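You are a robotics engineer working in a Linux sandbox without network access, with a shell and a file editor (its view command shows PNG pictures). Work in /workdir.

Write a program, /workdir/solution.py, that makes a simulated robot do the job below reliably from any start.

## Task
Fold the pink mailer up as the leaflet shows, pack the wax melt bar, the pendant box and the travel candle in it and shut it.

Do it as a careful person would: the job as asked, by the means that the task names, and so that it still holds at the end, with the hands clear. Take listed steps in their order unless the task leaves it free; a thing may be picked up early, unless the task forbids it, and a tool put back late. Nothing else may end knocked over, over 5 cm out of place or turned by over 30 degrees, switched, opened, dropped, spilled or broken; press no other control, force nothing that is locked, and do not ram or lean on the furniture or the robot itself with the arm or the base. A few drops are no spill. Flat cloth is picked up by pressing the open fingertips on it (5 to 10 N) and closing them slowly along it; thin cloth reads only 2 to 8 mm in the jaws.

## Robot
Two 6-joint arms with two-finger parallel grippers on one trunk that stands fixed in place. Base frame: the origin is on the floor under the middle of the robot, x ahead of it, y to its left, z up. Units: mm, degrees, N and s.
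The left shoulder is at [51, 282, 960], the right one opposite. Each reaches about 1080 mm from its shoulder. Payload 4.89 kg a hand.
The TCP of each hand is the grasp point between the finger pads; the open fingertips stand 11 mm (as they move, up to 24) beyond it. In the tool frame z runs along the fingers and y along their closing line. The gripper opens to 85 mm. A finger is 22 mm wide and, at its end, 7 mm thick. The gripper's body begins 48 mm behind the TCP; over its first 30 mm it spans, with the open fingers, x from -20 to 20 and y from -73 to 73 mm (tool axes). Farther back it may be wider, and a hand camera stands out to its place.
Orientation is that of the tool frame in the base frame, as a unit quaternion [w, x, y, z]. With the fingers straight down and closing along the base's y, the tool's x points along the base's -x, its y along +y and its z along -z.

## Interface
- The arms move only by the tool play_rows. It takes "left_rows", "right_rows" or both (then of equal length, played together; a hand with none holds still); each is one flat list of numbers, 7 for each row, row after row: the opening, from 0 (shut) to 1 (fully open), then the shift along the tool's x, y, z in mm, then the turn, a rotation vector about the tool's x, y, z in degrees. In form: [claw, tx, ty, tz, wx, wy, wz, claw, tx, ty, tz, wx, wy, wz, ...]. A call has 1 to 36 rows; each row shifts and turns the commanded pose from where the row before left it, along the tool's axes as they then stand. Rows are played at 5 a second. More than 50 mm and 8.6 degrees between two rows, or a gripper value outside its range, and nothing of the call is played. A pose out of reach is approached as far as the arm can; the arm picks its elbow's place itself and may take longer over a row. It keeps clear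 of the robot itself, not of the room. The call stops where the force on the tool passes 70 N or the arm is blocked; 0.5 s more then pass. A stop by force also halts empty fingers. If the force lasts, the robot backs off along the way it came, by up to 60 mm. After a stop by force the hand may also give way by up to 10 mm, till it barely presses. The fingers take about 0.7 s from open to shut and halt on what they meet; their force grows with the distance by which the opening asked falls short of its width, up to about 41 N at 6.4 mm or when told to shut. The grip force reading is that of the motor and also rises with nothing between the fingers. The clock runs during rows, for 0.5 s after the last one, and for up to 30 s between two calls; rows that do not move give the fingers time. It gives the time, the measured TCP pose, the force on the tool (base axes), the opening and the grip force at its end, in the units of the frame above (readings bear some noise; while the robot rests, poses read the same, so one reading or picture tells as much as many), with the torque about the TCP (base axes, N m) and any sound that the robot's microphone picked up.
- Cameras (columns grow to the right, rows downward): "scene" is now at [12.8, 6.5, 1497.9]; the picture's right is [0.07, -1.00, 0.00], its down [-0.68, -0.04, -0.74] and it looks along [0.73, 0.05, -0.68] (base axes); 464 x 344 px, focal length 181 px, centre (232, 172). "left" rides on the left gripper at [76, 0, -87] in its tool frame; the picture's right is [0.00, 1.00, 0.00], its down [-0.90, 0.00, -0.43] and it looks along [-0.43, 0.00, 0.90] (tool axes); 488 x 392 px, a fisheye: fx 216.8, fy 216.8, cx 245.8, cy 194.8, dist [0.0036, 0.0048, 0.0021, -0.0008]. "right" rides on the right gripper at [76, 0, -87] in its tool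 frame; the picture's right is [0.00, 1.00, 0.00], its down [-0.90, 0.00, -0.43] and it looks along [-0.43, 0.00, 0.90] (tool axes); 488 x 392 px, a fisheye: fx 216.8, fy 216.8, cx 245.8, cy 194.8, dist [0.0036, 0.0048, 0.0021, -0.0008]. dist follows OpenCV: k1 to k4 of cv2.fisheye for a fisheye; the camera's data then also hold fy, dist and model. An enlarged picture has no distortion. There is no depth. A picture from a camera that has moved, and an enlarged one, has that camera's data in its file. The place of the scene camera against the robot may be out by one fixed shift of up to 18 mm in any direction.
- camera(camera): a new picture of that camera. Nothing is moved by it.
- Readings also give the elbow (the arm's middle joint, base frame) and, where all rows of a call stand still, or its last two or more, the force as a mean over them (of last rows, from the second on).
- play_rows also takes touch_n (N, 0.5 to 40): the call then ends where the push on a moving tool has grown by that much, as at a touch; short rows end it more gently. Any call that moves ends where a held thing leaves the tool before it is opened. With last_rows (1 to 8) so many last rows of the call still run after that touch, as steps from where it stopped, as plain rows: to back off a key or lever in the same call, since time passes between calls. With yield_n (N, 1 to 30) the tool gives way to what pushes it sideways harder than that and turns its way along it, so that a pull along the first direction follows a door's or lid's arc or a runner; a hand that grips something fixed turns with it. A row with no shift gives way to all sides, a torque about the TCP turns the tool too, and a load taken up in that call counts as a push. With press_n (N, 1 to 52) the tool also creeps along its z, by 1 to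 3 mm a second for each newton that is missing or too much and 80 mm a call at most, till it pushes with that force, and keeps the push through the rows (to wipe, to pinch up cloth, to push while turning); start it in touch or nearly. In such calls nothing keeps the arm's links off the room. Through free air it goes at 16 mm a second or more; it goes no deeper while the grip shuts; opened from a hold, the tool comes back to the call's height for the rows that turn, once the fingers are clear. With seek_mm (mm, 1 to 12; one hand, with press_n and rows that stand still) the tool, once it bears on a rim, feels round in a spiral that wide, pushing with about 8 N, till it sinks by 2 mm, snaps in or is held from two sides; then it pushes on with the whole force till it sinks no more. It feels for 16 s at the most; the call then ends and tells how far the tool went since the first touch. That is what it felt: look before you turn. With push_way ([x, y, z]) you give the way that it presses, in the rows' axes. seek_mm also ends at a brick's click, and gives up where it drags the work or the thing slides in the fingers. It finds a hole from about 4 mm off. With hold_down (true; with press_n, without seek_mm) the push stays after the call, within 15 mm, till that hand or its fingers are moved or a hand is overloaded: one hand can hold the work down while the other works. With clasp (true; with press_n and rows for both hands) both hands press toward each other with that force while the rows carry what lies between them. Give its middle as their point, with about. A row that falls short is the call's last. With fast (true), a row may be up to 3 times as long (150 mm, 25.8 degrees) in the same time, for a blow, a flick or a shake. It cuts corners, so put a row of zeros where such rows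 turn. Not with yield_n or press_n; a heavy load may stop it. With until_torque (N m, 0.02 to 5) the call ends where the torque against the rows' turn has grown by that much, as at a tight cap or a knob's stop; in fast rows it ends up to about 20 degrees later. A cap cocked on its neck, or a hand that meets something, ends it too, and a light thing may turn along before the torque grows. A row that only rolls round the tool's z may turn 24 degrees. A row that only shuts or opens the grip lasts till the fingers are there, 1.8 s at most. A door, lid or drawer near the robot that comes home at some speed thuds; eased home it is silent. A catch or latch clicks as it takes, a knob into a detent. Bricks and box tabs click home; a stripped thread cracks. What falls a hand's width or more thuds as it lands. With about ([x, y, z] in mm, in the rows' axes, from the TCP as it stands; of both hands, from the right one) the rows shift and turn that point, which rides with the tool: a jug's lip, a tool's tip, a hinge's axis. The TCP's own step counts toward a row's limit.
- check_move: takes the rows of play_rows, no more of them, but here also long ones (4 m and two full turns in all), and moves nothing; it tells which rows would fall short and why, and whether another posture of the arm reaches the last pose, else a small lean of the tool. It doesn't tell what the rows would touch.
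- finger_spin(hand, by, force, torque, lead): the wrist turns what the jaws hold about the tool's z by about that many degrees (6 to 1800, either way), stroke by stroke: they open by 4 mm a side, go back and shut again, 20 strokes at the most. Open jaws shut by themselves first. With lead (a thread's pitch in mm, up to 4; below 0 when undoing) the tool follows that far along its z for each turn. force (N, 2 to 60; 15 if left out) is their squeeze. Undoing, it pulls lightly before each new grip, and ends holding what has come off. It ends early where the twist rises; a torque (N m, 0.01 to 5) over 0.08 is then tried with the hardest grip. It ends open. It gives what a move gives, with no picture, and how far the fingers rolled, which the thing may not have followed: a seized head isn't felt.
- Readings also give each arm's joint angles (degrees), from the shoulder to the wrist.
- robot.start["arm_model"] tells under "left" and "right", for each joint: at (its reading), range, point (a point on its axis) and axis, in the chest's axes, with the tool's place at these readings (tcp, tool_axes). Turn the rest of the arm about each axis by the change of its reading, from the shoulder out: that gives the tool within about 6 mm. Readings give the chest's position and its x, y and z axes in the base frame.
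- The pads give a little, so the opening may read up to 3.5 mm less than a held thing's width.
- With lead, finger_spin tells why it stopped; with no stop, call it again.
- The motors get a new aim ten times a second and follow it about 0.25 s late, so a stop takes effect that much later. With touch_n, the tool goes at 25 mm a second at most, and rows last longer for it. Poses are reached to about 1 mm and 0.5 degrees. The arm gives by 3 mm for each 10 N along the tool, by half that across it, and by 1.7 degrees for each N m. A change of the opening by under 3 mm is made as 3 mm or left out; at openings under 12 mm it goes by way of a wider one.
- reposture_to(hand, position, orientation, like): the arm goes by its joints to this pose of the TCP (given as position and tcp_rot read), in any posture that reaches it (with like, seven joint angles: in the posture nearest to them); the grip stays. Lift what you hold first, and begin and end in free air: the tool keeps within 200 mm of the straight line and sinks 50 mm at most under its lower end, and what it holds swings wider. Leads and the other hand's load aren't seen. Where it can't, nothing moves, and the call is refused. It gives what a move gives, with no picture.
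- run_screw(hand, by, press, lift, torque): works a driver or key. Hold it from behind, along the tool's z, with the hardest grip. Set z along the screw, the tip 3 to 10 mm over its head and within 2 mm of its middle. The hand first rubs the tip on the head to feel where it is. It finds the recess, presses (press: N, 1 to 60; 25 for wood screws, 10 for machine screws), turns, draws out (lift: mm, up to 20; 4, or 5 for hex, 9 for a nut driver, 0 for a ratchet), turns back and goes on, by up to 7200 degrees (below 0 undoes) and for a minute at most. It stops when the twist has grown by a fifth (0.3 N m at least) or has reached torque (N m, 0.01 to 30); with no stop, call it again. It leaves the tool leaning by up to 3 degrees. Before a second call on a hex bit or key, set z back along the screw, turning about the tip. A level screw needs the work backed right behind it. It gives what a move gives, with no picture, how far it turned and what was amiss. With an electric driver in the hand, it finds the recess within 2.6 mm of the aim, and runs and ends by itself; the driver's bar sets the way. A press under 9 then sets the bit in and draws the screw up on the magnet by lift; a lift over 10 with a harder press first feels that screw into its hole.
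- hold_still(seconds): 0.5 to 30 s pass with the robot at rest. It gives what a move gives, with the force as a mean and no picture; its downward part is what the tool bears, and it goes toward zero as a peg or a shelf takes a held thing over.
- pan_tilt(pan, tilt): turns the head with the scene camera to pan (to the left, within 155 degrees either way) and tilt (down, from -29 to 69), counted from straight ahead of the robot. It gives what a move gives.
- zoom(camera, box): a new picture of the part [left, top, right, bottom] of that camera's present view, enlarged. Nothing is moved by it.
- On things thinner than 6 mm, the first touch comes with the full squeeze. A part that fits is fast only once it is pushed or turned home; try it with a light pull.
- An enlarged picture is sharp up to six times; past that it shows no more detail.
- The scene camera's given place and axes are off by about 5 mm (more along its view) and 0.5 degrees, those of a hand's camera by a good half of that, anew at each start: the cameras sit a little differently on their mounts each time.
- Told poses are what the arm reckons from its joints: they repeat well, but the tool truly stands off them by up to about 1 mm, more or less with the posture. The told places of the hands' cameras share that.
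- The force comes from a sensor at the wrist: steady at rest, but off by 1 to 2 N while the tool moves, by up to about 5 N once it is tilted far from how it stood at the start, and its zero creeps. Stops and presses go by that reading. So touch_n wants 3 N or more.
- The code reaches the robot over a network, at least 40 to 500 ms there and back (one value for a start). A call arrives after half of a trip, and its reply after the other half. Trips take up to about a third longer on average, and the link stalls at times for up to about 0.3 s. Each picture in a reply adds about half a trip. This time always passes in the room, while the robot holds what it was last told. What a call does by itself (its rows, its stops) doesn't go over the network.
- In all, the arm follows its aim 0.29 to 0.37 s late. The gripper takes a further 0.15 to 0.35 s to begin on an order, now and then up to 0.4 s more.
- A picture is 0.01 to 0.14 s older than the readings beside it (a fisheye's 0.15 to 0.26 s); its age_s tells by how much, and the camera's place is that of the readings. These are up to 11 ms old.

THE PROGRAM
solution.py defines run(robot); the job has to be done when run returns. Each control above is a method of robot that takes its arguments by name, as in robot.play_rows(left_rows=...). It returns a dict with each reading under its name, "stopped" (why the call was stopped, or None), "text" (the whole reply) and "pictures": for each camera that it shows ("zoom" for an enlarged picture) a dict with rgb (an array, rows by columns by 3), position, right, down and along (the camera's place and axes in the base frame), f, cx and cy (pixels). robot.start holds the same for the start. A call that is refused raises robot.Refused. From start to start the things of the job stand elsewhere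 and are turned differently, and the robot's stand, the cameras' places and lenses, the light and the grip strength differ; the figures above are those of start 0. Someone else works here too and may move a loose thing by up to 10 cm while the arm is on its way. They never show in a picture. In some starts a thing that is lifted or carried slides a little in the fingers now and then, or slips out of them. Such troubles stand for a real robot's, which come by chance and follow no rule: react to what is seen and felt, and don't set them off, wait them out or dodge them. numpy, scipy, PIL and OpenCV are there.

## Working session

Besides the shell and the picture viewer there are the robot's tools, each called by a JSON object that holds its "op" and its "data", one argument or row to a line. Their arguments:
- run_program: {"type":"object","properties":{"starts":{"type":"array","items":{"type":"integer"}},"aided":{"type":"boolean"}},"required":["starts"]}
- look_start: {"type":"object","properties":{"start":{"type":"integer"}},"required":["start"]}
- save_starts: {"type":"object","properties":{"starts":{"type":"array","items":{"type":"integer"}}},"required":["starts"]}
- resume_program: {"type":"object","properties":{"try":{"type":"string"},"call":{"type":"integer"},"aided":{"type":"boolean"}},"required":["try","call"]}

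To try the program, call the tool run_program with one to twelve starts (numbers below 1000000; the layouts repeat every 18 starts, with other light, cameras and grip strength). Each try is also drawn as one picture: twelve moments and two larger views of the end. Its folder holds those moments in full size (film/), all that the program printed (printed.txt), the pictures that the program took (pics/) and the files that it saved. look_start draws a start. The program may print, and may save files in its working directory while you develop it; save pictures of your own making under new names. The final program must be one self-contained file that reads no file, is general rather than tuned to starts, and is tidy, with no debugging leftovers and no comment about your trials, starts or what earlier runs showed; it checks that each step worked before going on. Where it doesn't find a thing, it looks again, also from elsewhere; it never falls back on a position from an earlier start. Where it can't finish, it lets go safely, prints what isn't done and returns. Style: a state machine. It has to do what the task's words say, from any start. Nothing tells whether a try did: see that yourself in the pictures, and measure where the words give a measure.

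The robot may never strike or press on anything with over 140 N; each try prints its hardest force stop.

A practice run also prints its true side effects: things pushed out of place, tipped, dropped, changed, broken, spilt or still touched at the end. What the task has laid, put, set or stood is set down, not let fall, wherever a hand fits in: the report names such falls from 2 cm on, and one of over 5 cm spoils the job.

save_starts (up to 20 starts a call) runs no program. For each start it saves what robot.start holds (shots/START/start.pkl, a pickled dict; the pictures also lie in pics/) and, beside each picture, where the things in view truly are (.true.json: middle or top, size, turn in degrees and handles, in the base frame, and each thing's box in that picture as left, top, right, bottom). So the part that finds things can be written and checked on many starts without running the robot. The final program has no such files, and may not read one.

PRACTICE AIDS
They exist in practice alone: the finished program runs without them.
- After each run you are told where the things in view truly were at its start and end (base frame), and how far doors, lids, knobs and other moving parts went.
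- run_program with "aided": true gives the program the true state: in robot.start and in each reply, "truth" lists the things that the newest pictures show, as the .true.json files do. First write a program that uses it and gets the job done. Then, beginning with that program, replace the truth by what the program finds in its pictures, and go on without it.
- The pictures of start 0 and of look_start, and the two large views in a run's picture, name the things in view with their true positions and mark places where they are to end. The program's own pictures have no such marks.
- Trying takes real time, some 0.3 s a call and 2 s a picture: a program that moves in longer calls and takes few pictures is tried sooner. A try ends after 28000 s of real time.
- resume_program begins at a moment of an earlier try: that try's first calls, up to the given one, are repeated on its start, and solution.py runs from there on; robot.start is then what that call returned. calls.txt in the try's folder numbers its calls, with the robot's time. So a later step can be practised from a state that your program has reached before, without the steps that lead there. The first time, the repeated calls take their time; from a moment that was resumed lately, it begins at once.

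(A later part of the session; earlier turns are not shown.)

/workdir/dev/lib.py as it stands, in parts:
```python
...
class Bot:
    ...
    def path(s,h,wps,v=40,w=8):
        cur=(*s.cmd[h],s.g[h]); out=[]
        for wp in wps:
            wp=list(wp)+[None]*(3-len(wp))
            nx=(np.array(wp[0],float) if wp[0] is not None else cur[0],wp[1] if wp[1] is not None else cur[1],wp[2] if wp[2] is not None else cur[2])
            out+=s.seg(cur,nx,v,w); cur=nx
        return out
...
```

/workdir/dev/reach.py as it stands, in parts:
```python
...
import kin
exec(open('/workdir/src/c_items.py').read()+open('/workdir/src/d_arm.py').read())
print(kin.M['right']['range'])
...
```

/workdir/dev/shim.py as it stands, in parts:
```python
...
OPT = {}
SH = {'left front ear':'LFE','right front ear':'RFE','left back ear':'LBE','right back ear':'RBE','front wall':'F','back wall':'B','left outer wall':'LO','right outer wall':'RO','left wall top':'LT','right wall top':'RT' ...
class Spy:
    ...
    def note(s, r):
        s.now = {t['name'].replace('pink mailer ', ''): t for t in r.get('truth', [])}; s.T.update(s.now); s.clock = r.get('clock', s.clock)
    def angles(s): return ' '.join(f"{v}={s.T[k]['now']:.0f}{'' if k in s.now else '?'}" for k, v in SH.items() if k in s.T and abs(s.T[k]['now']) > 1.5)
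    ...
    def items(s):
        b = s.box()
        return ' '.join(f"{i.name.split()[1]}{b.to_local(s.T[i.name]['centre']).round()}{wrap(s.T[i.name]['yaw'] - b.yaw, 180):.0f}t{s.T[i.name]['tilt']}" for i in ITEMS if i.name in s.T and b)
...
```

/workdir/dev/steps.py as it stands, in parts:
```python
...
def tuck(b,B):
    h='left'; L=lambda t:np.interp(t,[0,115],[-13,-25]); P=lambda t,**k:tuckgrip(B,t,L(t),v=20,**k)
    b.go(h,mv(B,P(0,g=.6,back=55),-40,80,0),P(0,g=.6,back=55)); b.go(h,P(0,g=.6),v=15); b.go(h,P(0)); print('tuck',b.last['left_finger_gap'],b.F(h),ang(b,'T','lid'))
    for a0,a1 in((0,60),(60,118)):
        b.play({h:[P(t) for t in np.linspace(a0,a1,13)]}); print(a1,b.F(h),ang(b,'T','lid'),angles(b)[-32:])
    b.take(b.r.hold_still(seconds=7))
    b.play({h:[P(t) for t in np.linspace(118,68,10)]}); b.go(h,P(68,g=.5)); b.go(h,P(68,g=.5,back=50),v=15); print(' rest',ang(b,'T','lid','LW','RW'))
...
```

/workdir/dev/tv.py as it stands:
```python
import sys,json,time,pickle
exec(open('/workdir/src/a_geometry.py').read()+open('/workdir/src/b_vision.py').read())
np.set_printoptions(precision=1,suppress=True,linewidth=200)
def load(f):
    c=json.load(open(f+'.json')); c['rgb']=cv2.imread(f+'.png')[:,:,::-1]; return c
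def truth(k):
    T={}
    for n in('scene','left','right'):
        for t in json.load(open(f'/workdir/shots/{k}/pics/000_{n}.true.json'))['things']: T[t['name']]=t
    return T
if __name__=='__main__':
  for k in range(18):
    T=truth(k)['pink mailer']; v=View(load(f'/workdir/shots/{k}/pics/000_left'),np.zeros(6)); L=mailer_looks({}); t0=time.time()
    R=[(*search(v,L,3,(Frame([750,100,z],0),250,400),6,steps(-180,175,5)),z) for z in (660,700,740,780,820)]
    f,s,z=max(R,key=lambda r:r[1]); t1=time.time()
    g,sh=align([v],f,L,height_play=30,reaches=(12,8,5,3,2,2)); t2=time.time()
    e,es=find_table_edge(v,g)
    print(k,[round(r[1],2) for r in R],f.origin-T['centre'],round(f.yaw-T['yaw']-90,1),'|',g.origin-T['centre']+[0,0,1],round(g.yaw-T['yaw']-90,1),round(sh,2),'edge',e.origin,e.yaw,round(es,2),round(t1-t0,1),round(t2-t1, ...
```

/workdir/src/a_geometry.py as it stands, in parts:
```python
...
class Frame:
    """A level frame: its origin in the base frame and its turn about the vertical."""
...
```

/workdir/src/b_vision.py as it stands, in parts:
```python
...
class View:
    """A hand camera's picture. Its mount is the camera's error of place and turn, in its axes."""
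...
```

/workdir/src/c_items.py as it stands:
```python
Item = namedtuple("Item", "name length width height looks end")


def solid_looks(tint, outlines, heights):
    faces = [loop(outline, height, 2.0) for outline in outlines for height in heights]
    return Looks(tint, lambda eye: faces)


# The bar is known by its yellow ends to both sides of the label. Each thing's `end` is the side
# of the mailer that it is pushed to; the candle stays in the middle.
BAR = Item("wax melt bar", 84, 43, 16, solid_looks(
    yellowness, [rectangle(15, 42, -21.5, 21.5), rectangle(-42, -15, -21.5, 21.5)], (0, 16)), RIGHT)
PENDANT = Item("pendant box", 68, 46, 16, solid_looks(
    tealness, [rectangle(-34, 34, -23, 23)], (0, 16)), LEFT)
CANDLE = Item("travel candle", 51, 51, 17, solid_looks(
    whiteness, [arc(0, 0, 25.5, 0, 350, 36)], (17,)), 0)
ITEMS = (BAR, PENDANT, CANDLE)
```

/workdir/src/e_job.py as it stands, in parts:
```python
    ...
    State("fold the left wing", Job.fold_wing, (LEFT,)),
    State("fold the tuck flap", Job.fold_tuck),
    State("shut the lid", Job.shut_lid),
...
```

View /workdir/view/a.png

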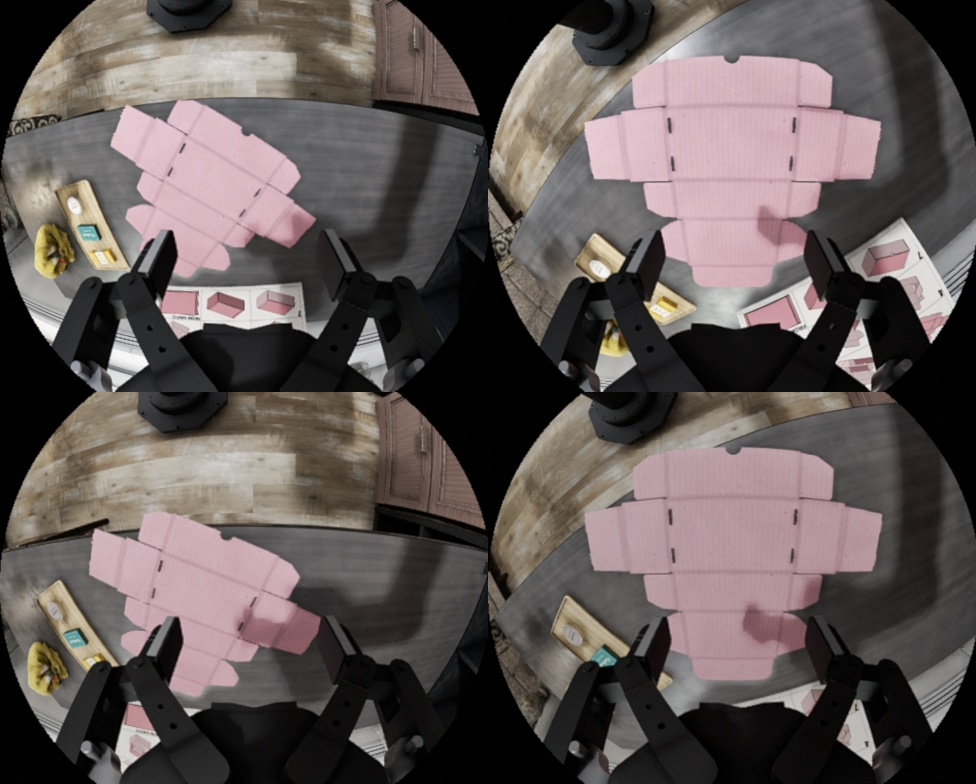

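```bash
cd /workdir; grep -n "^=>" runs/039_start3/log.txt | cut -c1-250; echo; sed -n '/^== calibrate/,/^== fold the back wall/p' runs/039_start3/log.txt | grep -v "play_rows l [0-9]*r.*grip 0  |" | cut -c1-150 | head -70
```

```text
5:=> find the blank: True 1s real 5  box [744. 253.] -13 z741 t0 err [ 1.8 -1.4 -1.4] 0.3
21:=> draw the blank near: True 20s real 37  box [672. 271.] -3 z741 t0 err [ 2.7 -2.6  0. ] -0.4
39:=> calibrate the cameras: True 47s real 76  box [672. 271.] -3 z741 t0 err [-0.3  0.   0. ] -0.7
95:=> draw the blank to the table's edge: False 112s real 184  box [667. 270.] -2 z742 t0 err [ 0.1 -0.3 -0.2] 1.8
100:=> find the blank: True 114s real 188  box [667. 270.] -2 z742 t0 err [ 1.1  0.4 -1.3] -0.3
106:=> draw the blank near: True 118s real 194  box [667. 270.] -2 z742 t0 err [ 0.9  0.3 -1.3] -0.4
124:=> calibrate the cameras: True 145s real 228  box [667. 270.] -2 z742 t0 err [ 0.1  0.6 -1.3] -0.3
180:=> draw the blank to the table's edge: False 210s real 335  box [666. 270.] -2 z742 t0 err [ 1.  -0.2  0. ] 1.8
185:=> find the blank: True 212s real 340  box [666. 270.] -2 z742 t0 err [ 1.4  0.3 -2.8] -0.2
191:=> draw the blank near: True 217s real 346  box [666. 270.] -2 z742 t0 err [ 1.7 -0.1 -2.8] -0.2
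209:=> calibrate the cameras: True 243s real 384  box [666. 270.] -2 z742 t0 err [ 0.4  0.5 -2.8] -0.1
265:=> draw the blank to the table's edge: False 307s real 491  box [667. 270.] -1 z741 t0 err [-0.  -0.3 -0.1] 0.8
270:=> find the blank: True 308s real 496  box [667. 270.] -1 z741 t0 err [ 1.1  0.4 -4.8] -0.7
276:=> draw the blank near: True 313s real 503  box [667. 270.] -1 z741 t0 err [ 0.7  0.1 -4.8] -0.7
294:=> calibrate the cameras: True 340s real 540  box [667. 270.] -1 z741 t0 err [-0.1  0.7 -4.8] -0.7
318:=> draw the blank to the table's edge: True 364s real 579  box [667. 270.] -1 z742 t0 err [ 0.5 -0.9 -0.1] -0.4
342:=> fold the back wall: True 433s real 718 LBE=-40 RBE=-40? B=94 lid=-12 box [665. 270.] -1 z741 t0 err [ 0.3 -0.3 -0.1] -0.8
354:=> fold the front wall: True 459s real 775 LBE=-40? RBE=-40 F=89 B=89 lid=-12 box [620. 271.] -1 z743 t1 err [ 0.2 -0.  -0.1] -0.9
366:=> fold the left back ear: True 494s real 876 LBE=94? RBE=-40 F=89 B=86 lid=-12 box [620. 271.] -2 z743 t1 err [ 2.4 -3.  -0.1] 0.6
378:=> fold the left front ear: True 525s real 972 LFE=92 LBE=94? RBE=-40 F=89 B=86 lid=-12 box [620. 271.] -2 z742 t1 err [ 1.9 -2.8 -0.1] 0.4
386:=> pass the front wall to the left hand: True 542s real 1018 LFE=92 LBE=94 RBE=-40? F=88 B=86 lid=-12 box [622. 271.] -2 z743 t1 err [-0.1 -2.9 -0.1] 0.4
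398:=> fold the right back ear: True 574s real 1114 LFE=92 LBE=94 RBE=93? F=88 B=85 lid=-12 box [622. 271.] -2 z743 t1 err [ 0.7  3.9 -0.1] -0.0
410:=> fold the right front ear: True 606s real 1199 LFE=92 RFE=93 LBE=94 RBE=93? F=88 B=85 lid=-12 box [621. 271.] -2 z743 t2 err [ 0.9  1.5 -0.1] -0.1
433:=> fold the right side wall: True 660s real 1366 LFE=92 RFE=90 LBE=94 RBE=90? F=89 B=88 RO=90? RT=93? RI=86? lid=-12 box [621. 271.] -2 z743 t1 err [ 0.2 -0.9 -0.1] 0.7
441:=> pass the front wall to the right hand: True 677s real 1416 LFE=92 RFE=90 LBE=94? RBE=90 F=89 B=88 RO=90 RT=93 RI=86 lid=-12 box [621. 272.] -1 z743 t1 err [ 0.2 -2.  -0.1] -0.3
464:=> fold the left side wall: True 728s real 1583 LFE=90? RFE=90 LBE=90? RBE=90 F=89 B=89 LO=90? RO=90 LT=70? RT=93 LI=106? RI=86 lid=-12 box [621. 272.] -1 z743 t1 err [-2.8  1.3 -0.1] -1.6
476:=> set the box on the table: True 751s real 1648 LFE=90 RFE=90? LBE=90 RBE=90? F=89 B=89 LO=90 RO=90? LT=71 RT=93? LI=103 RI=86? lid=-12 box [699. 168.] 1 z742 t0 err [-3.9  1.3 -0.1] -1.4
495:=> take the wax melt bar: True 770s real 1690 melt[ 188. -262.   47.]-82t0 box[ 104. -270.   12.]-89t0 candle[  19. -276.   12.]-79t0 box [699. 168.] 1 z742 t0 err [-3.9  1.3 -0.1] -1.4
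509:=> lay the wax melt bar in: True 792s real 1748 melt[  1. -14.  11.]-1t0 box[ 104. -270.   12.]-89t0 candle[  19. -276.   12.]-79t0 box [699. 168.] 1 z742 t0 err [ 0.4 -0.5 -0.1] -1.0
522:=> push the wax melt bar aside: True 810s real 1798 melt[  1. -49.  11.]-1t0 box[ 104. -270.   12.]-89t0 candle[  19. -276.   12.]-79t0 box [699. 168.] 1 z741 t0 err [ 0.6 -0.8 -0.1] -1.1
542:=> take the pendant box: False 832s real 1847 melt[  1. -49.  11.]-1t0 box[ 104. -269.   12.]-89t0 candle[  19. -276.   12.]-79t0 box [699. 168.] 1 z741 t0 err [ 0.6 -0.8 -0.1] -1.1
561:=> take the pendant box: True 851s real 1890 melt[  1. -49.  11.]-1t0 box[ 103. -270.   45.]-89t0 candle[  19. -276.   12.]-79t0 box [699. 168.] 1 z741 t0 err [ 0.6 -0.8 -0.1] -1.1
575:=> lay the pendant box in: True 874s real 1952 melt[  1. -49.  11.]-1t0 box[ 7. 16. 11.]-1t0 candle[  19. -276.   12.]-79t0 box [699. 168.] 1 z741 t0 err [ 1.  -0.6 -0.1] -1.0
588:=> push the pendant box aside: True 893s real 2005 melt[  1. -49.  11.]-1t0 box[ 8. 48. 11.]0t0 candle[  19. -276.   12.]-79t0 box [699. 168.] 1 z741 t0 err [ 0.9 -0.7 -0.1] -1.0
599:=> take the travel candle: False 899s real 2022 melt[  1. -49.  11.]-1t0 box[ 8. 48. 11.]0t0 candle[  19. -276.   12.]-79t0 box [699. 168.] 1 z741 t0 err [ 0.9 -0.7 -0.1] -1.0
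610:=> take the travel candle: False 904s real 2035 melt[  1. -49.  11.]-1t0 box[ 8. 47. 11.]0t0 candle[  19. -276.   12.]-79t0 box [699. 168.] 1 z741 t0 err [ 0.9 -0.7 -0.1] -1.0
621:=> take the travel candle: False 908s real 2048 melt[  1. -49.  11.]-1t0 box[ 7. 27. 11.]0t0 candle[  19. -276.   12.]-79t0 box [699. 168.] 1 z741 t0 err [ 0.9 -0.7 -0.1] -1.0
632:=> take the travel candle: False 912s real 2060 melt[  1. -49.  11.]-1t0 box[ 7. 25. 11.]0t0 candle[  19. -276.   12.]-79t0 box [699. 168.] 1 z741 t0 err [ 0.9 -0.7 -0.1] -1.0

== calibrate the cameras (after call 11)
  12 24s play_rows l 13r tips[ 10.  105.9 230.1] F[-0.1 -0.6 -0.2] gap 0.0 grip 24  | 
  13 24s camera  | 
  14 27s play_rows l 13r tips[ 10.  105.6 230. ] F[ 0.1 -0.4 -0.4] gap 0.0 grip 25  | 
  15 27s camera  | 
  16 30s play_rows l 13r tips[  9.9 105.6 229.9] F[-0.1 -0.2 -0.1] gap 0.0 grip 25  | 
  17 30s camera  | 
  18 33s play_rows l 10r tips[ -9.7 260.2 200.4] F[-0.9 -0.5 -0.8] gap 0.0 grip 25  | 
  19 37s play_rows r 14r tips[   9.5 -105.6  229.5] F[ 0.4 -0.6  0. ] gap 0.0 grip 22  | 
  20 37s camera  | 
  21 40s play_rows r 13r tips[   9.4 -105.6  229.8] F[ 0.4 -0.6  0.3] gap 0.0 grip 22  | 
  22 40s camera  | 
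  23 44s play_rows r 13r tips[   9.2 -105.3  230. ] F[ 0.5  0.2 -0.5] gap 0.0 grip 22  | 
  24 44s camera  | 
  25 47s play_rows r 10r tips[  -9.9 -260.2  200.2] F[0.1 0.3 1.2] gap 0.0 grip 22  | 
   align [671.7 271.1 740. ] -3.7 moved [-2.8  2.8  0. ] share 0.84
   align [745.  252.2 740. ] -13.0 moved [-2.4  2.4  0. ] share 0.90
=> calibrate the cameras: True 47s real 76  box [672. 271.] -3 z741 t0 err [-0.3  0.   0. ] -0.7
== draw the blank to the table's edge (after call 25)
  27 51s camera  | 
   search [671.7 271.1 740. ] -4 score 0.75
   align [672.3 270.7 740. ] -3.7 moved [ 0.6 -0.3  0. ] share 0.90
  29 56s play_rows l 18r tips[14.9  0.7  3.2] F[-0.2 -0.1  0.8] gap 85.0 grip 0 touch_n=4 |  stopped in row 11 (left hand): the force on the tool chan
  30 57s play_rows l 3r tips[15.   0.6  2.9] F[-3.5  0.6 11.9] gap 85.4 grip 0 press_n=10 | 
  31 58s play_rows l 2r tips[11.1  0.2  3. ] F[ 1.8 -0.2  7.6] gap 85.4 grip 1 press_n=10 | 
  34 61s camera  | 
   search [667.1 269.7 739.9] -5 score 0.67
   align [669.8 270.1 739.9] -2.8 moved [2.8 0.3 0. ] share 0.92
  36 66s play_rows l 18r tips[15.1  0.1  3.3] F[0.2 0.2 1.5] gap 85.0 grip 0 touch_n=4 |  stopped in row 11 (left hand): the force on the tool changed
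  37 68s play_rows l 3r tips[15.2 -0.   3. ] F[-2.4  0.5  9.7] gap 85.4 grip 0 press_n=10 | 
  38 69s play_rows l 2r tips[13.4  0.3  3.1] F[ 1.7 -0.3  8.4] gap 85.4 grip 0 press_n=10 | 
  41 72s camera  | 
   search [667.1 269.7 739.9] -0 score 0.69
   align [668.5 270.  739.9] -2.5 moved [1.4 0.3 0. ] share 0.91
  43 77s play_rows l 18r tips[15.2 -0.4  3.3] F[ 0.  -0.1  0.9] gap 85.0 grip 0 touch_n=4 |  stopped in row 12 (left hand): the force on the tool chan
  44 78s play_rows l 3r tips[15.2 -0.4  3. ] F[-3.1  0.3 11.4] gap 85.4 grip 0 press_n=10 | 
  45 79s play_rows l 2r tips[14.8 -0.   3. ] F[-0.1 -1.2  8.7] gap 85.4 grip 1 press_n=10 | 
  48 83s camera  | 
   search [667.1 269.7 739.9] -0 score 0.67
   align [668.5 270.2 739.9] -2.5 moved [1.4 0.4 0. ] share 0.91
  50 88s play_rows l 18r tips[15.3 -0.3  3.3] F[ 0.  -0.4  1.5] gap 85.0 grip 0 touch_n=4 |  stopped in row 12 (left hand): the force on the tool chan
  51 89s play_rows l 3r tips[15.3 -0.3  3. ] F[-2.3  0.  10. ] gap 85.4 grip 0 press_n=10 | 
  52 90s play_rows l 2r tips[14.9 -0.1  3.1] F[0.2 0.2 8.3] gap 85.4 grip 0 press_n=10 | 
  55 93s camera  | 
   search [667.1 269.7 739.9] -0 score 0.69
   align [668.6 270.1 739.9] -2.5 moved [1.5 0.3 0. ] share 0.92
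  57 98s play_rows l 18r tips[16.   0.2  3.3] F[0.  0.1 0.9] gap 85.0 grip 0 touch_n=4 |  stopped in row 12 (left hand): the force on the tool changed
  58 100s play_rows l 3r tips[16.   0.1  3. ] F[-3.4  0.4 11.9] gap 85.4 grip 1 press_n=10 | 
  59 101s play_rows l 2r tips[15.1  0.5  3.1] F[ 1.4 -0.3  8.3] gap 85.4 grip 0 press_n=10 | 
  62 104s camera  | 
   search [667.1 269.7 739.9] -0 score 0.70
   align [667.9 270.4 739.9] -2.4 moved [0.8 0.7 0. ] share 0.91
  64 109s play_rows l 18r tips[15.5  0.1  3.2] F[ 0.3 -0.3  1.3] gap 85.0 grip 0 touch_n=4 |  stopped in row 12 (left hand): the force on the tool cha
  65 110s play_rows l 3r tips[15.4  0.   2.9] F[-2.5  0.3  9.9] gap 85.4 grip 0 press_n=10 | 
  66 111s play_rows l 2r tips[15.9 -0.1  3. ] F[ 1.   0.3 10.9] gap 85.4 grip 0 press_n=10 | 
=> draw the blank to the table's edge: False 112s real 184  box [667. 270.] -2 z742 t0 err [ 0.1 -0.3 -0.2] 1.8
== find the blank (after call 67)
  69 114s camera  | 
   align [668.1 270.3 738.7] -2.3 moved [-3.9  2.3 -1.3] share 0.59
=> find the blank: True 114s real 188  box [667. 270.] -2 z742 t0 err [ 1.1  0.4 -1.3] -0.3
== draw the blank near (after call 69)
  71 118s camera  | 
   search [668.1 270.3 738.7] -2 score 0.78
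   align [667.9 270.2 738.7] -2.4 moved [-0.2 -0.1  0. ] share 0.90
=> draw the blank near: True 118s real 194  box [667. 270.] -2 z742 t0 err [ 0.9  0.3 -1.3] -0.4
== calibrate the cameras (after call 71)
  72 122s play_rows l 14r tips[  9.1 105.4 230.7] F[ 0.2 -0.9 -0.2] gap 0.0 grip 25  | 
  73 122s camera  | 
  74 126s play_rows l 13r tips[  9.3 105.4 230.8] F[-0.1 -0.9 -0.3] gap 0.0 grip 25  | 
  75 126s camera  | 
```

```bash
cd /workdir; grep -n "^=>" runs/039_start8/log.txt | cut -c1-250; sed -n '/^== take the pendant/,/^=> take the pendant/p' runs/039_start8/log.txt | cut -c1-130 | head -40
```

```text
5:=> find the blank: True 1s real 5  box [742. 244.] 12 z741 t0 err [-1.8  4.3  1.1] -0.2
21:=> draw the blank near: True 19s real 37  box [670. 260.] 1 z742 t0 err [ 0.5  1.5 -0.5] 0.4
39:=> calibrate the cameras: True 46s real 75  box [670. 260.] 1 z742 t0 err [-0.5 -0.3 -0.5] -0.0
54:=> draw the blank to the table's edge: True 59s real 98  box [668. 262.] 1 z742 t0 err [-0.5 -0.3 -0.5] -0.9
77:=> fold the back wall: True 126s real 227 LBE=-40 RBE=-40? B=93 lid=-12 box [664. 262.] 0 z741 t0 err [ 4.7 -2.2 -0.5] 1.0
89:=> fold the front wall: True 154s real 292 LBE=-40? RBE=-40 F=90 B=88 lid=-12 box [625. 260.] 1 z742 t0 err [-0.2  0.3 -0.5] -0.6
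101:=> fold the left back ear: True 189s real 385 LBE=95? RBE=-40 F=90 B=86 lid=-12 box [625. 260.] 1 z742 t0 err [ 1.1 -1.9 -0.5] -0.3
113:=> fold the left front ear: True 220s real 480 LFE=92 LBE=95? RBE=-40 F=90 B=86 lid=-12 box [625. 260.] 1 z742 t0 err [ 3.6 -2.7 -0.5] 0.5
121:=> pass the front wall to the left hand: True 237s real 533 LFE=92 LBE=95 RBE=-40? F=89 B=86 lid=-12 box [628. 261.] 2 z742 t0 err [ 0.6 -3.7 -0.5] -0.5
133:=> fold the right back ear: True 269s real 628 LFE=92 LBE=95 RBE=93? F=89 B=85 lid=-12 box [629. 261.] 2 z742 t1 err [-1.7 -1.3 -0.5] -0.8
145:=> fold the right front ear: True 300s real 714 LFE=92 RFE=92 LBE=95 RBE=93? F=89 B=85 lid=-12 box [629. 261.] 2 z742 t1 err [-1.8 -0.3 -0.5] -0.9
169:=> fold the right side wall: True 353s real 883 LFE=92 RFE=90 LBE=95 RBE=90? F=90 B=88 RO=90? RT=87? RI=92? lid=-12 box [629. 261.] 2 z742 t0 err [-1.6 -1.5 -0.5] -0.5
177:=> pass the front wall to the right hand: True 369s real 933 LFE=92 RFE=90 LBE=95? RBE=90 F=90 B=88 RO=90 RT=87 RI=92 lid=-12 box [628. 261.] 1 z742 t0 err [-0.5 -1.5 -0.5] 0.5
200:=> fold the left side wall: True 419s real 1102 LFE=90? RFE=90 LBE=90? RBE=90 F=90 B=89 LO=90? RO=90 LT=92? RT=87 LI=88? RI=92 lid=-12 box [629. 261.] 1 z742 t0 err [-5.4  2.6 -0.5] -0.5
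212:=> set the box on the table: True 441s real 1168 LFE=90 RFE=90? LBE=90 RBE=90? F=90 B=89 LO=90 RO=90? LT=92 RT=87? LI=88 RI=92? lid=-12 box [698. 167.] 0 z742 t0 err [-4.7  3.6 -0.5] -0.4
235:=> take the wax melt bar: True 460s real 1220 melt[ 218. -162.   46.]10t0 box[ 232. -245.   12.]3t0 candle[ 242. -330.   12.]13t0 box [698. 167.] 0 z742 t0 err [-4.7  3.6 -0.5] -0.4
249:=> lay the wax melt bar in: True 481s real 1276 melt[  0. -12.  11.]-1t0 box[ 231. -245.   12.]3t0 candle[ 241. -330.   12.]13t0 box [699. 167.] 0 z742 t0 err [-1.8 -0.8 -0.5] -0.9
262:=> push the wax melt bar aside: True 500s real 1331 melt[  0. -52.  11.]-1t0 box[ 231. -245.   12.]3t0 candle[ 241. -330.   12.]13t0 box [699. 167.] 0 z741 t0 err [-2.  -1.9 -0.5] -0.8
282:=> take the pendant box: False 519s real 1383 melt[  0. -52.  11.]-1t0 box[ 231. -246.   12.]3t0 candle[ 241. -330.   12.]13t0 box [699. 167.] 0 z741 t0 err [-2.  -1.9 -0.5] -0.8
302:=> take the pendant box: False 537s real 1435 melt[  0. -52.  11.]-1t0 box[ 231. -246.   12.]3t0 candle[ 241. -330.   12.]13t0 box [699. 167.] 0 z742 t0 err [-2.  -1.9 -0.5] -0.8
322:=> take the pendant box: False 555s real 1484 melt[  0. -52.  11.]-1t0 box[ 231. -245.   12.]2t0 candle[ 241. -330.   12.]13t0 box [699. 167.] 0 z741 t0 err [-2.  -1.9 -0.5] -0.8
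342:=> take the pendant box: False 573s real 1533 melt[  0. -52.  11.]-1t0 box[ 231. -245.   12.]2t0 candle[ 241. -330.   12.]13t0 box [699. 167.] 0 z741 t0 err [-2.  -1.9 -0.5] -0.8
== take the pendant box (after call 200)
  201 503s play_rows r 14r tips[  69.7 -350.3  231. ] F[0.3 0.9 0. ] gap 85.2 grip 0  | melt[  0. -52.  11.]-1t0 box[ 231. -245.  
  202 503s camera  | melt[  0. -52.  11.]-1t0 box[ 231. -245.   12.]3t0 candle[ 241. -330.   12.]13t0
   search [926.2 -80.6 743.5] -1 score 0.98
   align [929.6 -79.4 743.5] 1.2 moved [3.5 1.1 0. ] share 0.75
  205 503s check_move  | melt[  0. -52.  11.]-1t0 box[ 231. -245.   12.]3t0 candle[ 241. -330.   12.]13t0 every row is in reach
  206 506s play_rows r 8r tips[ 230.8 -242.5   95.9] F[ 0.   0.6 -0.4] gap 70.5 grip 0  | melt[  0. -52.  11.]-1t0 box[ 231. -245.
  207 506s camera  | melt[  0. -52.  11.]-1t0 box[ 231. -245.   12.]3t0 candle[ 241. -330.   12.]13t0
   search [927.1 -79.5 743.5] 1 score 0.98
   align [930.4 -78.  743.5] 2.6 moved [3.3 1.4 0. ] share 0.78
  210 506s check_move  | melt[  0. -52.  11.]-1t0 box[ 231. -245.   12.]3t0 candle[ 241. -330.   12.]13t0 every row is in reach
  211 508s play_rows r 3r tips[ 234.7 -240.2   40.5] F[ 0.   0.5 -0.3] gap 70.5 grip 0  | melt[  0. -52.  11.]-1t0 box[ 231. -245.
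  212 510s play_rows r 8r tips[ 236.9 -239.5   10.6] F[ 0.6  0.6 -0.2] gap 70.5 grip 0 touch_n=6 | melt[  0. -52.  11.]-1t0 box[ 2
  213 512s play_rows r 11r tips[ 236.2 -239.9    4.9] F[ 0.5  0.3 -0.1] gap 70.5 grip 0 touch_n=3.5 | melt[  0. -52.  11.]-1t0 box
  214 513s play_rows r 1r tips[ 237.2 -240.5   11. ] F[ 0.4  0.4 -0.7] gap 70.5 grip 0  | melt[  0. -52.  11.]-1t0 box[ 231. -246.
  215 515s play_rows r 1r tips[ 236.9 -240.4    5.5] F[ 0.5  0.4 -0.5] gap 45.2 grip 11  | melt[  0. -52.  11.]-1t0 box[ 230. -246
  216 516s play_rows r 2r tips[ 236.9 -240.5    5.4] F[ 0.6  0.3 -0.6] gap 45.2 grip 11  | melt[  0. -52.  11.]-1t0 box[ 230. -246
  217 517s play_rows r 1r tips[ 236.7 -240.5   11.4] F[ 0.1  0.2 -0.2] gap 70.9 grip 0  | melt[  0. -52.  11.]-1t0 box[ 231. -246.
  218 519s play_rows r 3r tips[ 231.2 -241.2   94.9] F[ 0.6  0.4 -0.4] gap 70.9 grip 0  | melt[  0. -52.  11.]-1t0 box[ 231. -246.
=> take the pendant box: False 519s real 1383 melt[  0. -52.  11.]-1t0 box[ 231. -246.   12.]3t0 candle[ 241. -330.   12.]13t0 box
== take the pendant box (after call 218)
  219 521s play_rows r 8r tips[  70.1 -348.7  229.9] F[ 0.7  0.5 -0.3] gap 85.2 grip 0  | melt[  0. -52.  11.]-1t0 box[ 231. -246.
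  220 521s camera  | melt[  0. -52.  11.]-1t0 box[ 231. -246.   12.]3t0 candle[ 241. -330.   12.]13t0
   search [923.7 -80.5 743.5] -1 score 0.99
   align [929.6 -79.8 743.5] 1.2 moved [5.9 0.7 0. ] share 0.76
  223 521s check_move  | melt[  0. -52.  11.]-1t0 box[ 231. -246.   12.]3t0 candle[ 241. -330.   12.]13t0 every row is in reach
  224 524s play_rows r 8r tips[ 231.3 -241.7   95.6] F[ 0.4  0.3 -0.8] gap 70.5 grip 0  | melt[  0. -52.  11.]-1t0 box[ 231. -246.
  225 524s camera  | melt[  0. -52.  11.]-1t0 box[ 231. -246.   12.]3t0 candle[ 241. -330.   12.]13t0
   search [927.1 -79.9 743.5] 1 score 0.98
   align [930.2 -78.6 743.5] 2.5 moved [3.1 1.3 0. ] share 0.84
  228 524s check_move  | melt[  0. -52.  11.]-1t0 box[ 231. -246.   12.]3t0 candle[ 241. -330.   12.]13t0 every row is in reach
  229 526s play_rows r 3r tips[ 235.3 -240.6   40.7] F[-0.1  0.4 -0.1] gap 70.5 grip 0  | melt[  0. -52.  11.]-1t0 box[ 231. -246.
  230 528s play_rows r 8r tips[ 236.5 -240.1   10.2] F[0.8 0.6 0.2] gap 70.5 grip 0 touch_n=6 | melt[  0. -52.  11.]-1t0 box[ 231.
  231 530s play_rows r 11r tips[ 236.2 -240.3    5. ] F[-0.4  0.9  1.6] gap 70.5 grip 1 touch_n=3.5 | melt[  0. -52.  11.]-1t0 box
  232 531s play_rows r 1r tips[ 236.4 -240.2   11.6] F[ 0.4  0.1 -0.3] gap 70.5 grip 0  | melt[  0. -52.  11.]-1t0 box[ 231. -246.
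  233 533s play_rows r 1r tips[ 236.5 -240.2    5.1] F[ 0.5  0.9 -0.3] gap 45.6 grip 11  | melt[  0. -52.  11.]-1t0 box[ 231. -246
  234 534s play_rows r 2r tips[ 236.5 -240.2    5.1] F[ 0.4  0.8 -0.2] gap 45.6 grip 12  | melt[  0. -52.  11.]-1t0 box[ 231. -246
  235 535s play_rows r 1r tips[ 236.9 -240.1   11.3] F[ 0.4  0.6 -0.4] gap 70.9 grip 0  | melt[  0. -52.  11.]-1t0 box[ 231. -246.
  236 537s play_rows r 3r tips[ 231.6 -241.8   94.9] F[ 0.2  0.7 -0.1] gap 70.9 grip 0  | melt[  0. -52.  11.]-1t0 box[ 231. -246.
=> take the pendant box: False 537s real 1435 melt[  0. -52.  11.]-1t0 box[ 231. -246.   12.]3t0 candle[ 241. -330.   12.]13t0 box
```

```bash
cd /workdir; for s in 3 8; do sed -n '/^== fold the left side wall/,/^=> fold the left side wall/p' runs/039_start$s/log.txt | sed 's/play_rows //; s/LFE=[0-9?]* RFE=[0-9?]* //; s/RO=[0-9?]* //; s/RT=[0-9?]* //; s/RI=[0-9?]* //; s/RBE=[0-9?]* //;s/lid=-12//' | cut -c1-190; done; sed -n '/^== take the travel/,/^=> take the travel/p' runs/039_start3/log.txt | cut -c1-130 | head -18
```

```text
== fold the left side wall (after call 315)
  316 679s l 7r tips[13.6 87.7 74.1] F[0.  0.  0.2] gap 0.0 grip 25  | LBE=94 F=89 B=88? 
  317 683s l 16r tips[14.5 88.  59.9] F[-1.7  0.2  4.4] gap 0.0 grip 25 touch_n=8 | LBE=94 F=89 B=88 ?
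  318 685s l 6r tips[14.1 87.8 83.8] F[ 0.  -0.2 -0.5] gap 0.0 grip 25  | LBE=94 F=89 B=88? 
  319 689s l 16r tips[-45.9 263.9 -33.2] F[-2.3 -0.3 -2.1] gap 0.0 grip 24  | LBE=94? F=89 B=88 
  320 691s l 5r tips[-36.3 213.5 -32.8] F[-2.3  0.3 -2.2] gap 0.0 grip 25  | LBE=94? F=89 B=88 ?
  321 698s l 36r tips[ -3.2  60.4 109.3] F[-0.5  2.1 -0.4] gap 0.0 grip 24  | LBE=94? F=88 B=88? LO=90 LT=35 LI=13 ?
  322 702s l 13r tips[-4.  84.2 99.1] F[-0.1 -0.2  0.5] gap 51.1 grip 0  | LBE=94 F=89 B=88? LO=90 LT=39 LI=11 ?
  323 710s l 35r tips[-3.9 76.3 38. ] F[ 0.2 -0.7  2.4] gap 51.1 grip 1  | LBE=94 F=89 B=88? LO=90 LT=99 LI=31 ?
  324 712s l 7r tips[-3.3 82.2 19.5] F[-0.4 -2.1  6.9] gap 27.7 grip 4  | LBE=93 F=89 B=88? LO=90 LT=99 LI=61 ?
  325 714s l 7r tips[-3.9 87.2 19.4] F[-2.7 -7.3 11.7] gap 22.6 grip 25  | LBE=89 F=89 B=88? LO=89 LT=88 LI=78 ?
  326 715s l 1r tips[-3.9 87.3 19.4] F[-2.6 -6.9 11.7] gap 22.2 grip 25  | LBE=89 F=89 B=88? LO=89 LT=87 LI=79 ?
  327 717s l 1r tips[-3.5 87.  20.1] F[0. 0. 0.] gap 26.1 grip 0  | LBE=90 F=89 B=88? LO=90 LT=70 LI=106 ?
   SHORT [-0.3 -1.2  4. ]
  328 719s l 5r tips[-1.2 90.3 85. ] F[ 0.5 -0.6 -0.1] gap 26.1 grip 0  | LBE=90 F=89 B=88? LO=90 LT=70 LI=106 ?
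   SHORT [-1.1  0.2 -5.3]
  329 721s l 5r tips[ 0.5 89.7 76.4] F[ 0.  -0.3  0.6] gap 0.0 grip 25  | LBE=90 F=89 B=88? LO=90 LT=70 LI=106 ?
  330 722s l 6r tips[ 1.1 90.  73.9] F[-6.6 -1.1 21.8] gap 0.0 grip 21 press_n=22 | LBE=90 F=89 B=88? LO=90 LT=71 LI=105 ?
  331 724s l 6r tips[ -0.5  89.4 144. ] F[ 0.4 -0.5 -0.2] gap 0.0 grip 25  | LBE=90? F=89 B=89 LO=90? LT=70 LI=106 
  332 728s l 14r tips[ 10.4 106.1 229.9] F[ 0.2 -0.3 -0.1] gap 0.0 grip 26  | LBE=90? F=89 B=89 LO=90? LT=70? LI=106? 
  333 728s camera  | LBE=90? F=89 B=89 LO=90? LT=70? LI=106? 
   align [618.2 273.4 739.9] -2.6 moved [-2.9  3.3  0. ] share 0.53
=> fold the left side wall: True 728s real 1583 LBE=90? F=89 B=89 LO=90? LT=70? LI=106?  box [621. 272.] -1 z743 t1 err [-2.8  1.3 -0.1] -1.6
== fold the left side wall (after call 130)
  131 371s l 7r tips[14.1 87.5 73.4] F[-0.3 -0.4  0.3] gap 0.0 grip 21  | LBE=95 F=90 B=88? 
  132 375s l 16r tips[13.8 87.7 59.1] F[-1.8  0.6  2.6] gap 0.0 grip 16 touch_n=8 | LBE=95 F=90 B=88 ?
  133 377s l 6r tips[14.3 88.  83.2] F[-1.1  0.2 -1.6] gap 0.0 grip 21  | LBE=94 F=90 B=88? 
  134 381s l 16r tips[-46.3 263.5 -33.4] F[-4.1  0.6  1.3] gap 0.0 grip 21  | LBE=94? F=90 B=89 
  135 383s l 5r tips[-36.5 214.4 -31.6] F[-4.4  1.3  1.5] gap 0.0 grip 21  | LBE=94? F=90 B=89 ?
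  136 391s l 36r tips[ -4.4  60.9 110.4] F[-1.7  2.   0.9] gap 0.0 grip 21  | LBE=94? F=90 B=89? LO=90 LT=32 LI=13 ?
  137 394s l 13r tips[ -4.   86.1 100.3] F[-1.   0.8  1.5] gap 51.6 grip 0  | LBE=94? F=90 B=89? LO=90 LT=36 LI=11 ?
  138 402s l 35r tips[-3.7 76.  38.3] F[-1.1  0.   2. ] gap 52.0 grip 0  | LBE=94 F=90 B=89? LO=90 LT=99 LI=30 ?
  139 403s l 7r tips[-3.9 82.2 17.7] F[-0.3 -1.4  1. ] gap 28.3 grip 1  | LBE=93 F=90 B=89? LO=90 LT=99 LI=61 ? stopped in row 7 (left hand): the held thing left the tool; the commanded pose
  140 404s l 1r tips[-4.1 82.1 17.8] F[-0.6 -0.4 -0.1] gap 28.3 grip 1  | LBE=93 F=90 B=89? LO=90 LT=99 LI=61 ?
  141 406s l 7r tips[-4.1 88.7 18.3] F[-3.1 -1.9  8.2] gap 17.6 grip 18  | LBE=89 F=90 B=89? LO=89 LT=76 LI=96 ?
  142 407s l 1r tips[-3.9 88.9 18.3] F[-2.9 -1.9  7.8] gap 16.8 grip 17  | LBE=89 F=90 B=89? LO=89 LT=75 LI=97 ?
  143 409s l 1r tips[-4.1 88.8 18.9] F[ 0.2  0.1 -0.7] gap 25.6 grip 0  | LBE=90 F=90 B=89? LO=90 LT=80 LI=99 ?
  144 411s l 5r tips[-0.4 89.4 86.2] F[-0.4  0.3 -0.6] gap 25.6 grip 0  | LBE=90 F=90 B=89? LO=90 LT=80 LI=99 ? heard: click, click
   SHORT [-0.4 -0.3 -4.1]
  145 412s l 4r tips[ 0.5 89.4 76.5] F[-0.7  0.1 -0.5] gap 0.0 grip 21  | LBE=90 F=90 B=89? LO=90 LT=80 LI=99 ?
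  146 414s l 6r tips[ 1.5 89.4 71.7] F[-8.6 -1.3 19.2] gap 0.0 grip 17 press_n=22 | LBE=90 F=90 B=89? LO=90 LT=92 LI=88 ?
  147 416s l 6r tips[ -1.5  89.3 143.8] F[-0.6  0.5 -0.8] gap 0.0 grip 21  | LBE=90? F=90 B=89 LO=90? LT=92 LI=88? 
  148 419s l 14r tips[ 10.7 106.5 230. ] F[ 0.3 -0.1 -0.7] gap 0.0 grip 21  | LBE=90? F=90 B=89 LO=90? LT=92? LI=88? 
  149 419s camera  | LBE=90? F=90 B=89 LO=90? LT=92? LI=88? 
   align [623.5 263.5 739.5] 0.5 moved [-4.   4.1  0. ] share 0.47
=> fold the left side wall: True 419s real 1102 LBE=90? F=90 B=89 LO=90? LT=92? LI=88?  box [629. 261.] 1 z742 t0 err [-5.4  2.6 -0.5] -0.5
== take the travel candle (after call 416)
  417 897s play_rows r 14r tips[  70.4 -350.4  229.2] F[-0.2 -0.1  0.2] gap 85.0 grip 0  | melt[  1. -49.  11.]-1t0 box[ 8. 48. 11
  418 897s camera  | melt[  1. -49.  11.]-1t0 box[ 8. 48. 11.]0t0 candle[  19. -276.   12.]-79t0
   search [ 722.5 -110.2  743.9] 0 score 0.91
   align [ 722.3 -109.4  743.9] 1.9 moved [-0.2  0.8  0. ] share 1.00
  419 897s check_move  | melt[  1. -49.  11.]-1t0 box[ 8. 48. 11.]0t0 candle[  19. -276.   12.]-79t0 every row is in reach
  420 899s play_rows r 6r tips[  22.2 -276.8   93.4] F[ 0.7 -0.7  0.2] gap 75.3 grip 0  | melt[  1. -49.  11.]-1t0 box[ 8. 48. 11.
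  421 899s camera  | melt[  1. -49.  11.]-1t0 box[ 8. 48. 11.]0t0 candle[  19. -276.   12.]-79t0
   search [ 721.6 -107.   743.9] 14 score 0.88
   align [ 720.2 -108.5  743.9] 16.0 moved [-1.5 -1.5  0. ] share 0.48
=> take the travel candle: False 899s real 2022 melt[  1. -49.  11.]-1t0 box[ 8. 48. 11.]0t0 candle[  19. -276.   12.]-79t0 box [6
== take the travel candle (after call 421)
  422 901s play_rows r 6r tips[  69.1 -350.   229.6] F[ 0.5  0.2 -0.5] gap 85.0 grip 0  | melt[  1. -49.  11.]-1t0 box[ 8. 48. 11.
  423 901s camera  | melt[  1. -49.  11.]-1t0 box[ 8. 48. 11.]0t0 candle[  19. -276.   12.]-79t0
   search [ 722.5 -110.2  743.9] 0 score 0.91
   align [ 722.5 -109.3  743.9] -5.6 moved [-0.   0.9  0. ] share 1.00
  424 901s check_move  | melt[  1. -49.  11.]-1t0 box[ 8. 48. 11.]0t0 candle[  19. -276.   12.]-79t0 every row is in reach
  425 904s play_rows r 6r tips[  22.6 -277.1   93.5] F[ 0.6 -0.4  0.1] gap 75.3 grip 0  | melt[  1. -49.  11.]-1t0 box[ 8. 47. 11.
```

```bash
cd /workdir; cat > dev/vv.py <<'E'
import sys,pickle,cv2,numpy as np,glob
sys.path.insert(0,'/workdir')
exec(open('/workdir/src/a_geometry.py').read()+open('/workdir/src/b_vision.py').read()+open('/workdir/src/c_items.py').read()+open('/workdir/src/d_arm.py').read()+open('/workdir/src/e_job.py').read())
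np.set_printoptions(precision=1,suppress=True,linewidth=200)
SH = {'left front ear':('front ear',1),'right front ear':('front ear',-1),'left back ear':('back ear',1),'right back ear':('back ear',-1),'front wall':'front','back wall':'back','left outer wall':('outer',1),'right outer wall':('outer',-1),'left wall top':('top',1),'right wall top':('top',-1),'left inner wall':('inner',1),'right inner wall':('inner',-1),'lid':'lid','left lid wing':('wing',1),'right lid wing':('wing',-1),'tuck flap':'tuck'}
def load(p):
    d=pickle.load(open(p,'rb')); pic=dict(d['pic']); pic['rgb']=cv2.imdecode(pic['rgb'],1); d['raw']=pic['rgb']
    d['view']=View(pic,np.array(d['mounts'][d['cam']=='right'])); d['frame']=Frame(*d['box']) if d['box'] else None
    m=d['T'].get('pink mailer'); d['true']=Frame([*m['centre'][:2],740],m['yaw']+90) if m else None
    d['tfolds']={v:d['T'][k]['now'] for k,v in SH.items() if k in d['T']}; d['path']=p
    return d
def canvas(d,sc=2): return cv2.resize(d['raw'][...,::-1],None,fx=sc,fy=sc,interpolation=cv2.INTER_CUBIC).copy()
def dots(im,px,col,sc=2):
    for x,y in px*sc:
        if 0<=x<im.shape[1] and 0<=y<im.shape[0]: im[int(y),int(x)]=col
def grid(ims,cols,path='/workdir/view/a.png'):
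    H=max(i.shape[0] for i in ims); W=max(i.shape[1] for i in ims); rows=(len(ims)+cols-1)//cols
    out=np.zeros((rows*H,cols*W,3),np.uint8)
    for k,i in enumerate(ims): out[k//cols*H:k//cols*H+i.shape[0],k%cols*W:k%cols*W+i.shape[1]]=i
    cv2.imwrite(path,out)
def label(im,t): cv2.putText(im,t,(4,16),0,0.5,(0,255,0),1); return im
E
python3 - <<'E'
exec(open('/workdir/dev/vv.py').read())
ims=[]
for p in ['039_start3/v418','039_start3/v421','039_start3/v333','039_start8/v149']:
    d=load(f'/workdir/runs/{p}.pkl'); ims.append(label(canvas(d,1.4),p))
grid(ims,2)
E
```

```text
(no output)
```

View /workdir/view/a.png

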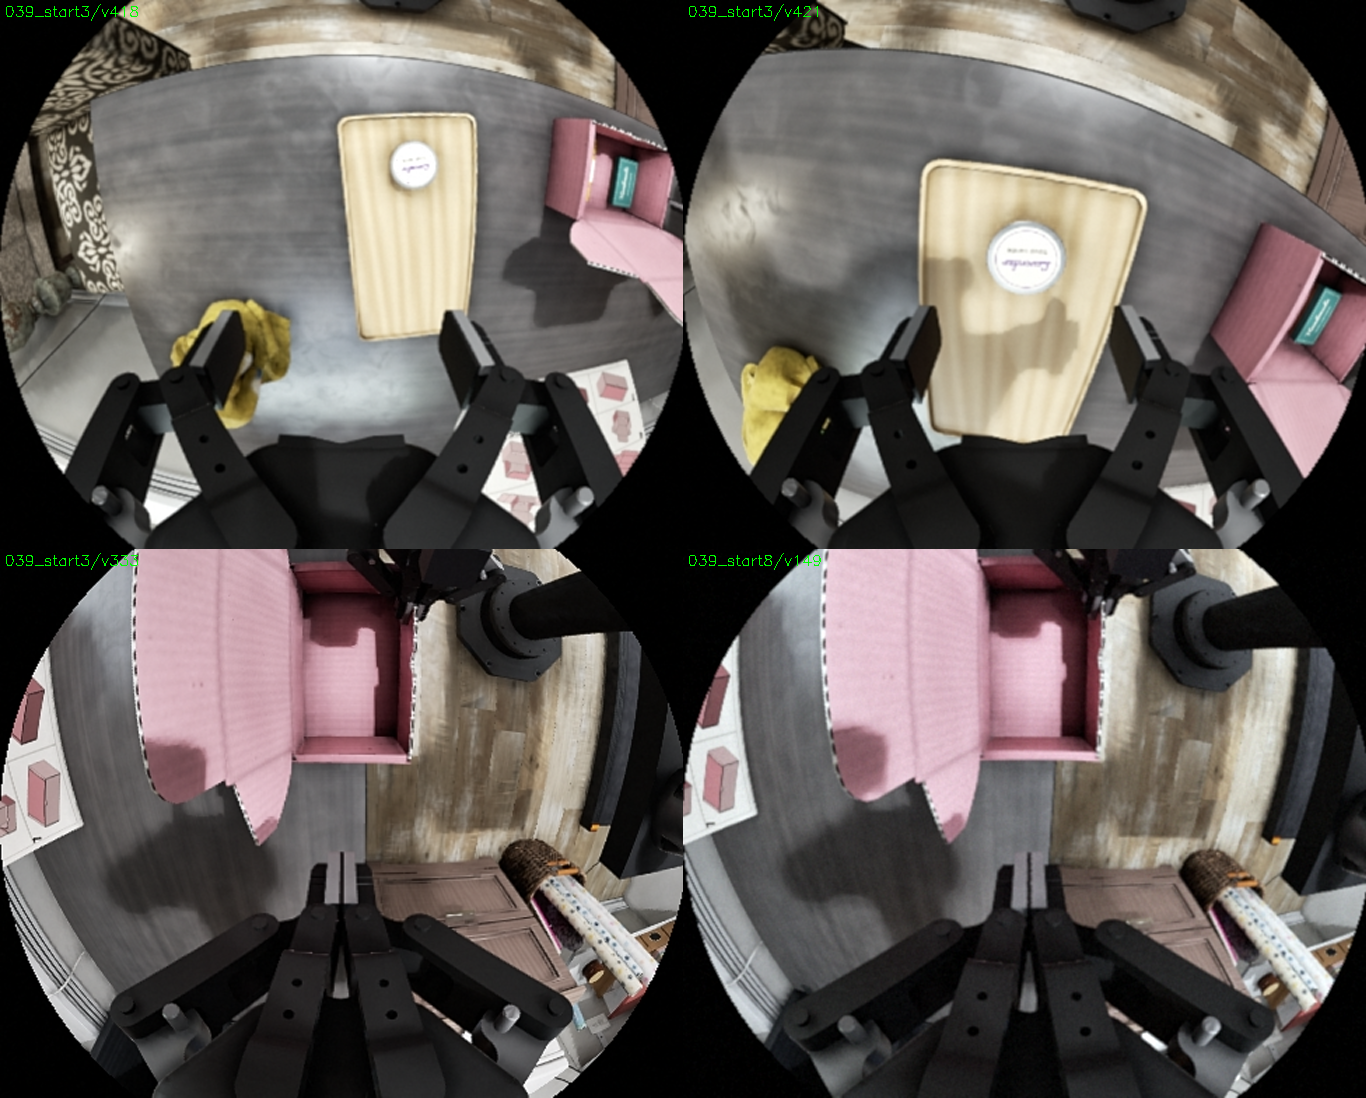

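```bash
cd /workdir
cat dev/ti.py | head -40; grep -n "camera" runs/039_start8/log.txt | awk '{print $2}' | tr '\n' ' '; python3 - <<'E'
exec(open('/workdir/dev/vv.py').read())
ims=[]
for p in sorted(glob.glob('/workdir/runs/039_start8/v*.pkl')):
    d=load(p)
    if 'fold' in d['state']: ims.append(label(canvas(d,1)[:300,60:430],p[-8:-4]+d['state'][8:]))
grid(ims,4)
E
```

```text
from tv import *
exec(open('/workdir/src/c_items.py').read())
for k in range(18):
    v=View(load(f'/workdir/shots/{k}/pics/000_right'),np.zeros(6)); out=[]
    for it in ITEMS:
        T=truth(k)[it.name]; t0=time.time()
        f,s=search(v,it.looks,it.height,(Frame([850,-150,744],0),260,400),2.5,[0] if it is CANDLE else steps(-90,84,6))
        g,sh=align([v],f,it.looks,reaches=(4,3,2,2))
        out.append(f"{s:.2f} {sh:.2f} {(g.origin-T['centre'])[:2]} {wrap(g.yaw-T['yaw'],180) if it is not CANDLE else 0:.0f}")
    print(k,' | '.join(out))
2 4 11 calibrate 13 15 17 20 22 24 calibrate 27 34 54 63 72 81 96 105 124 149 152 160 162 170 192 200 202 207 220 225 238 243 256 261 
```

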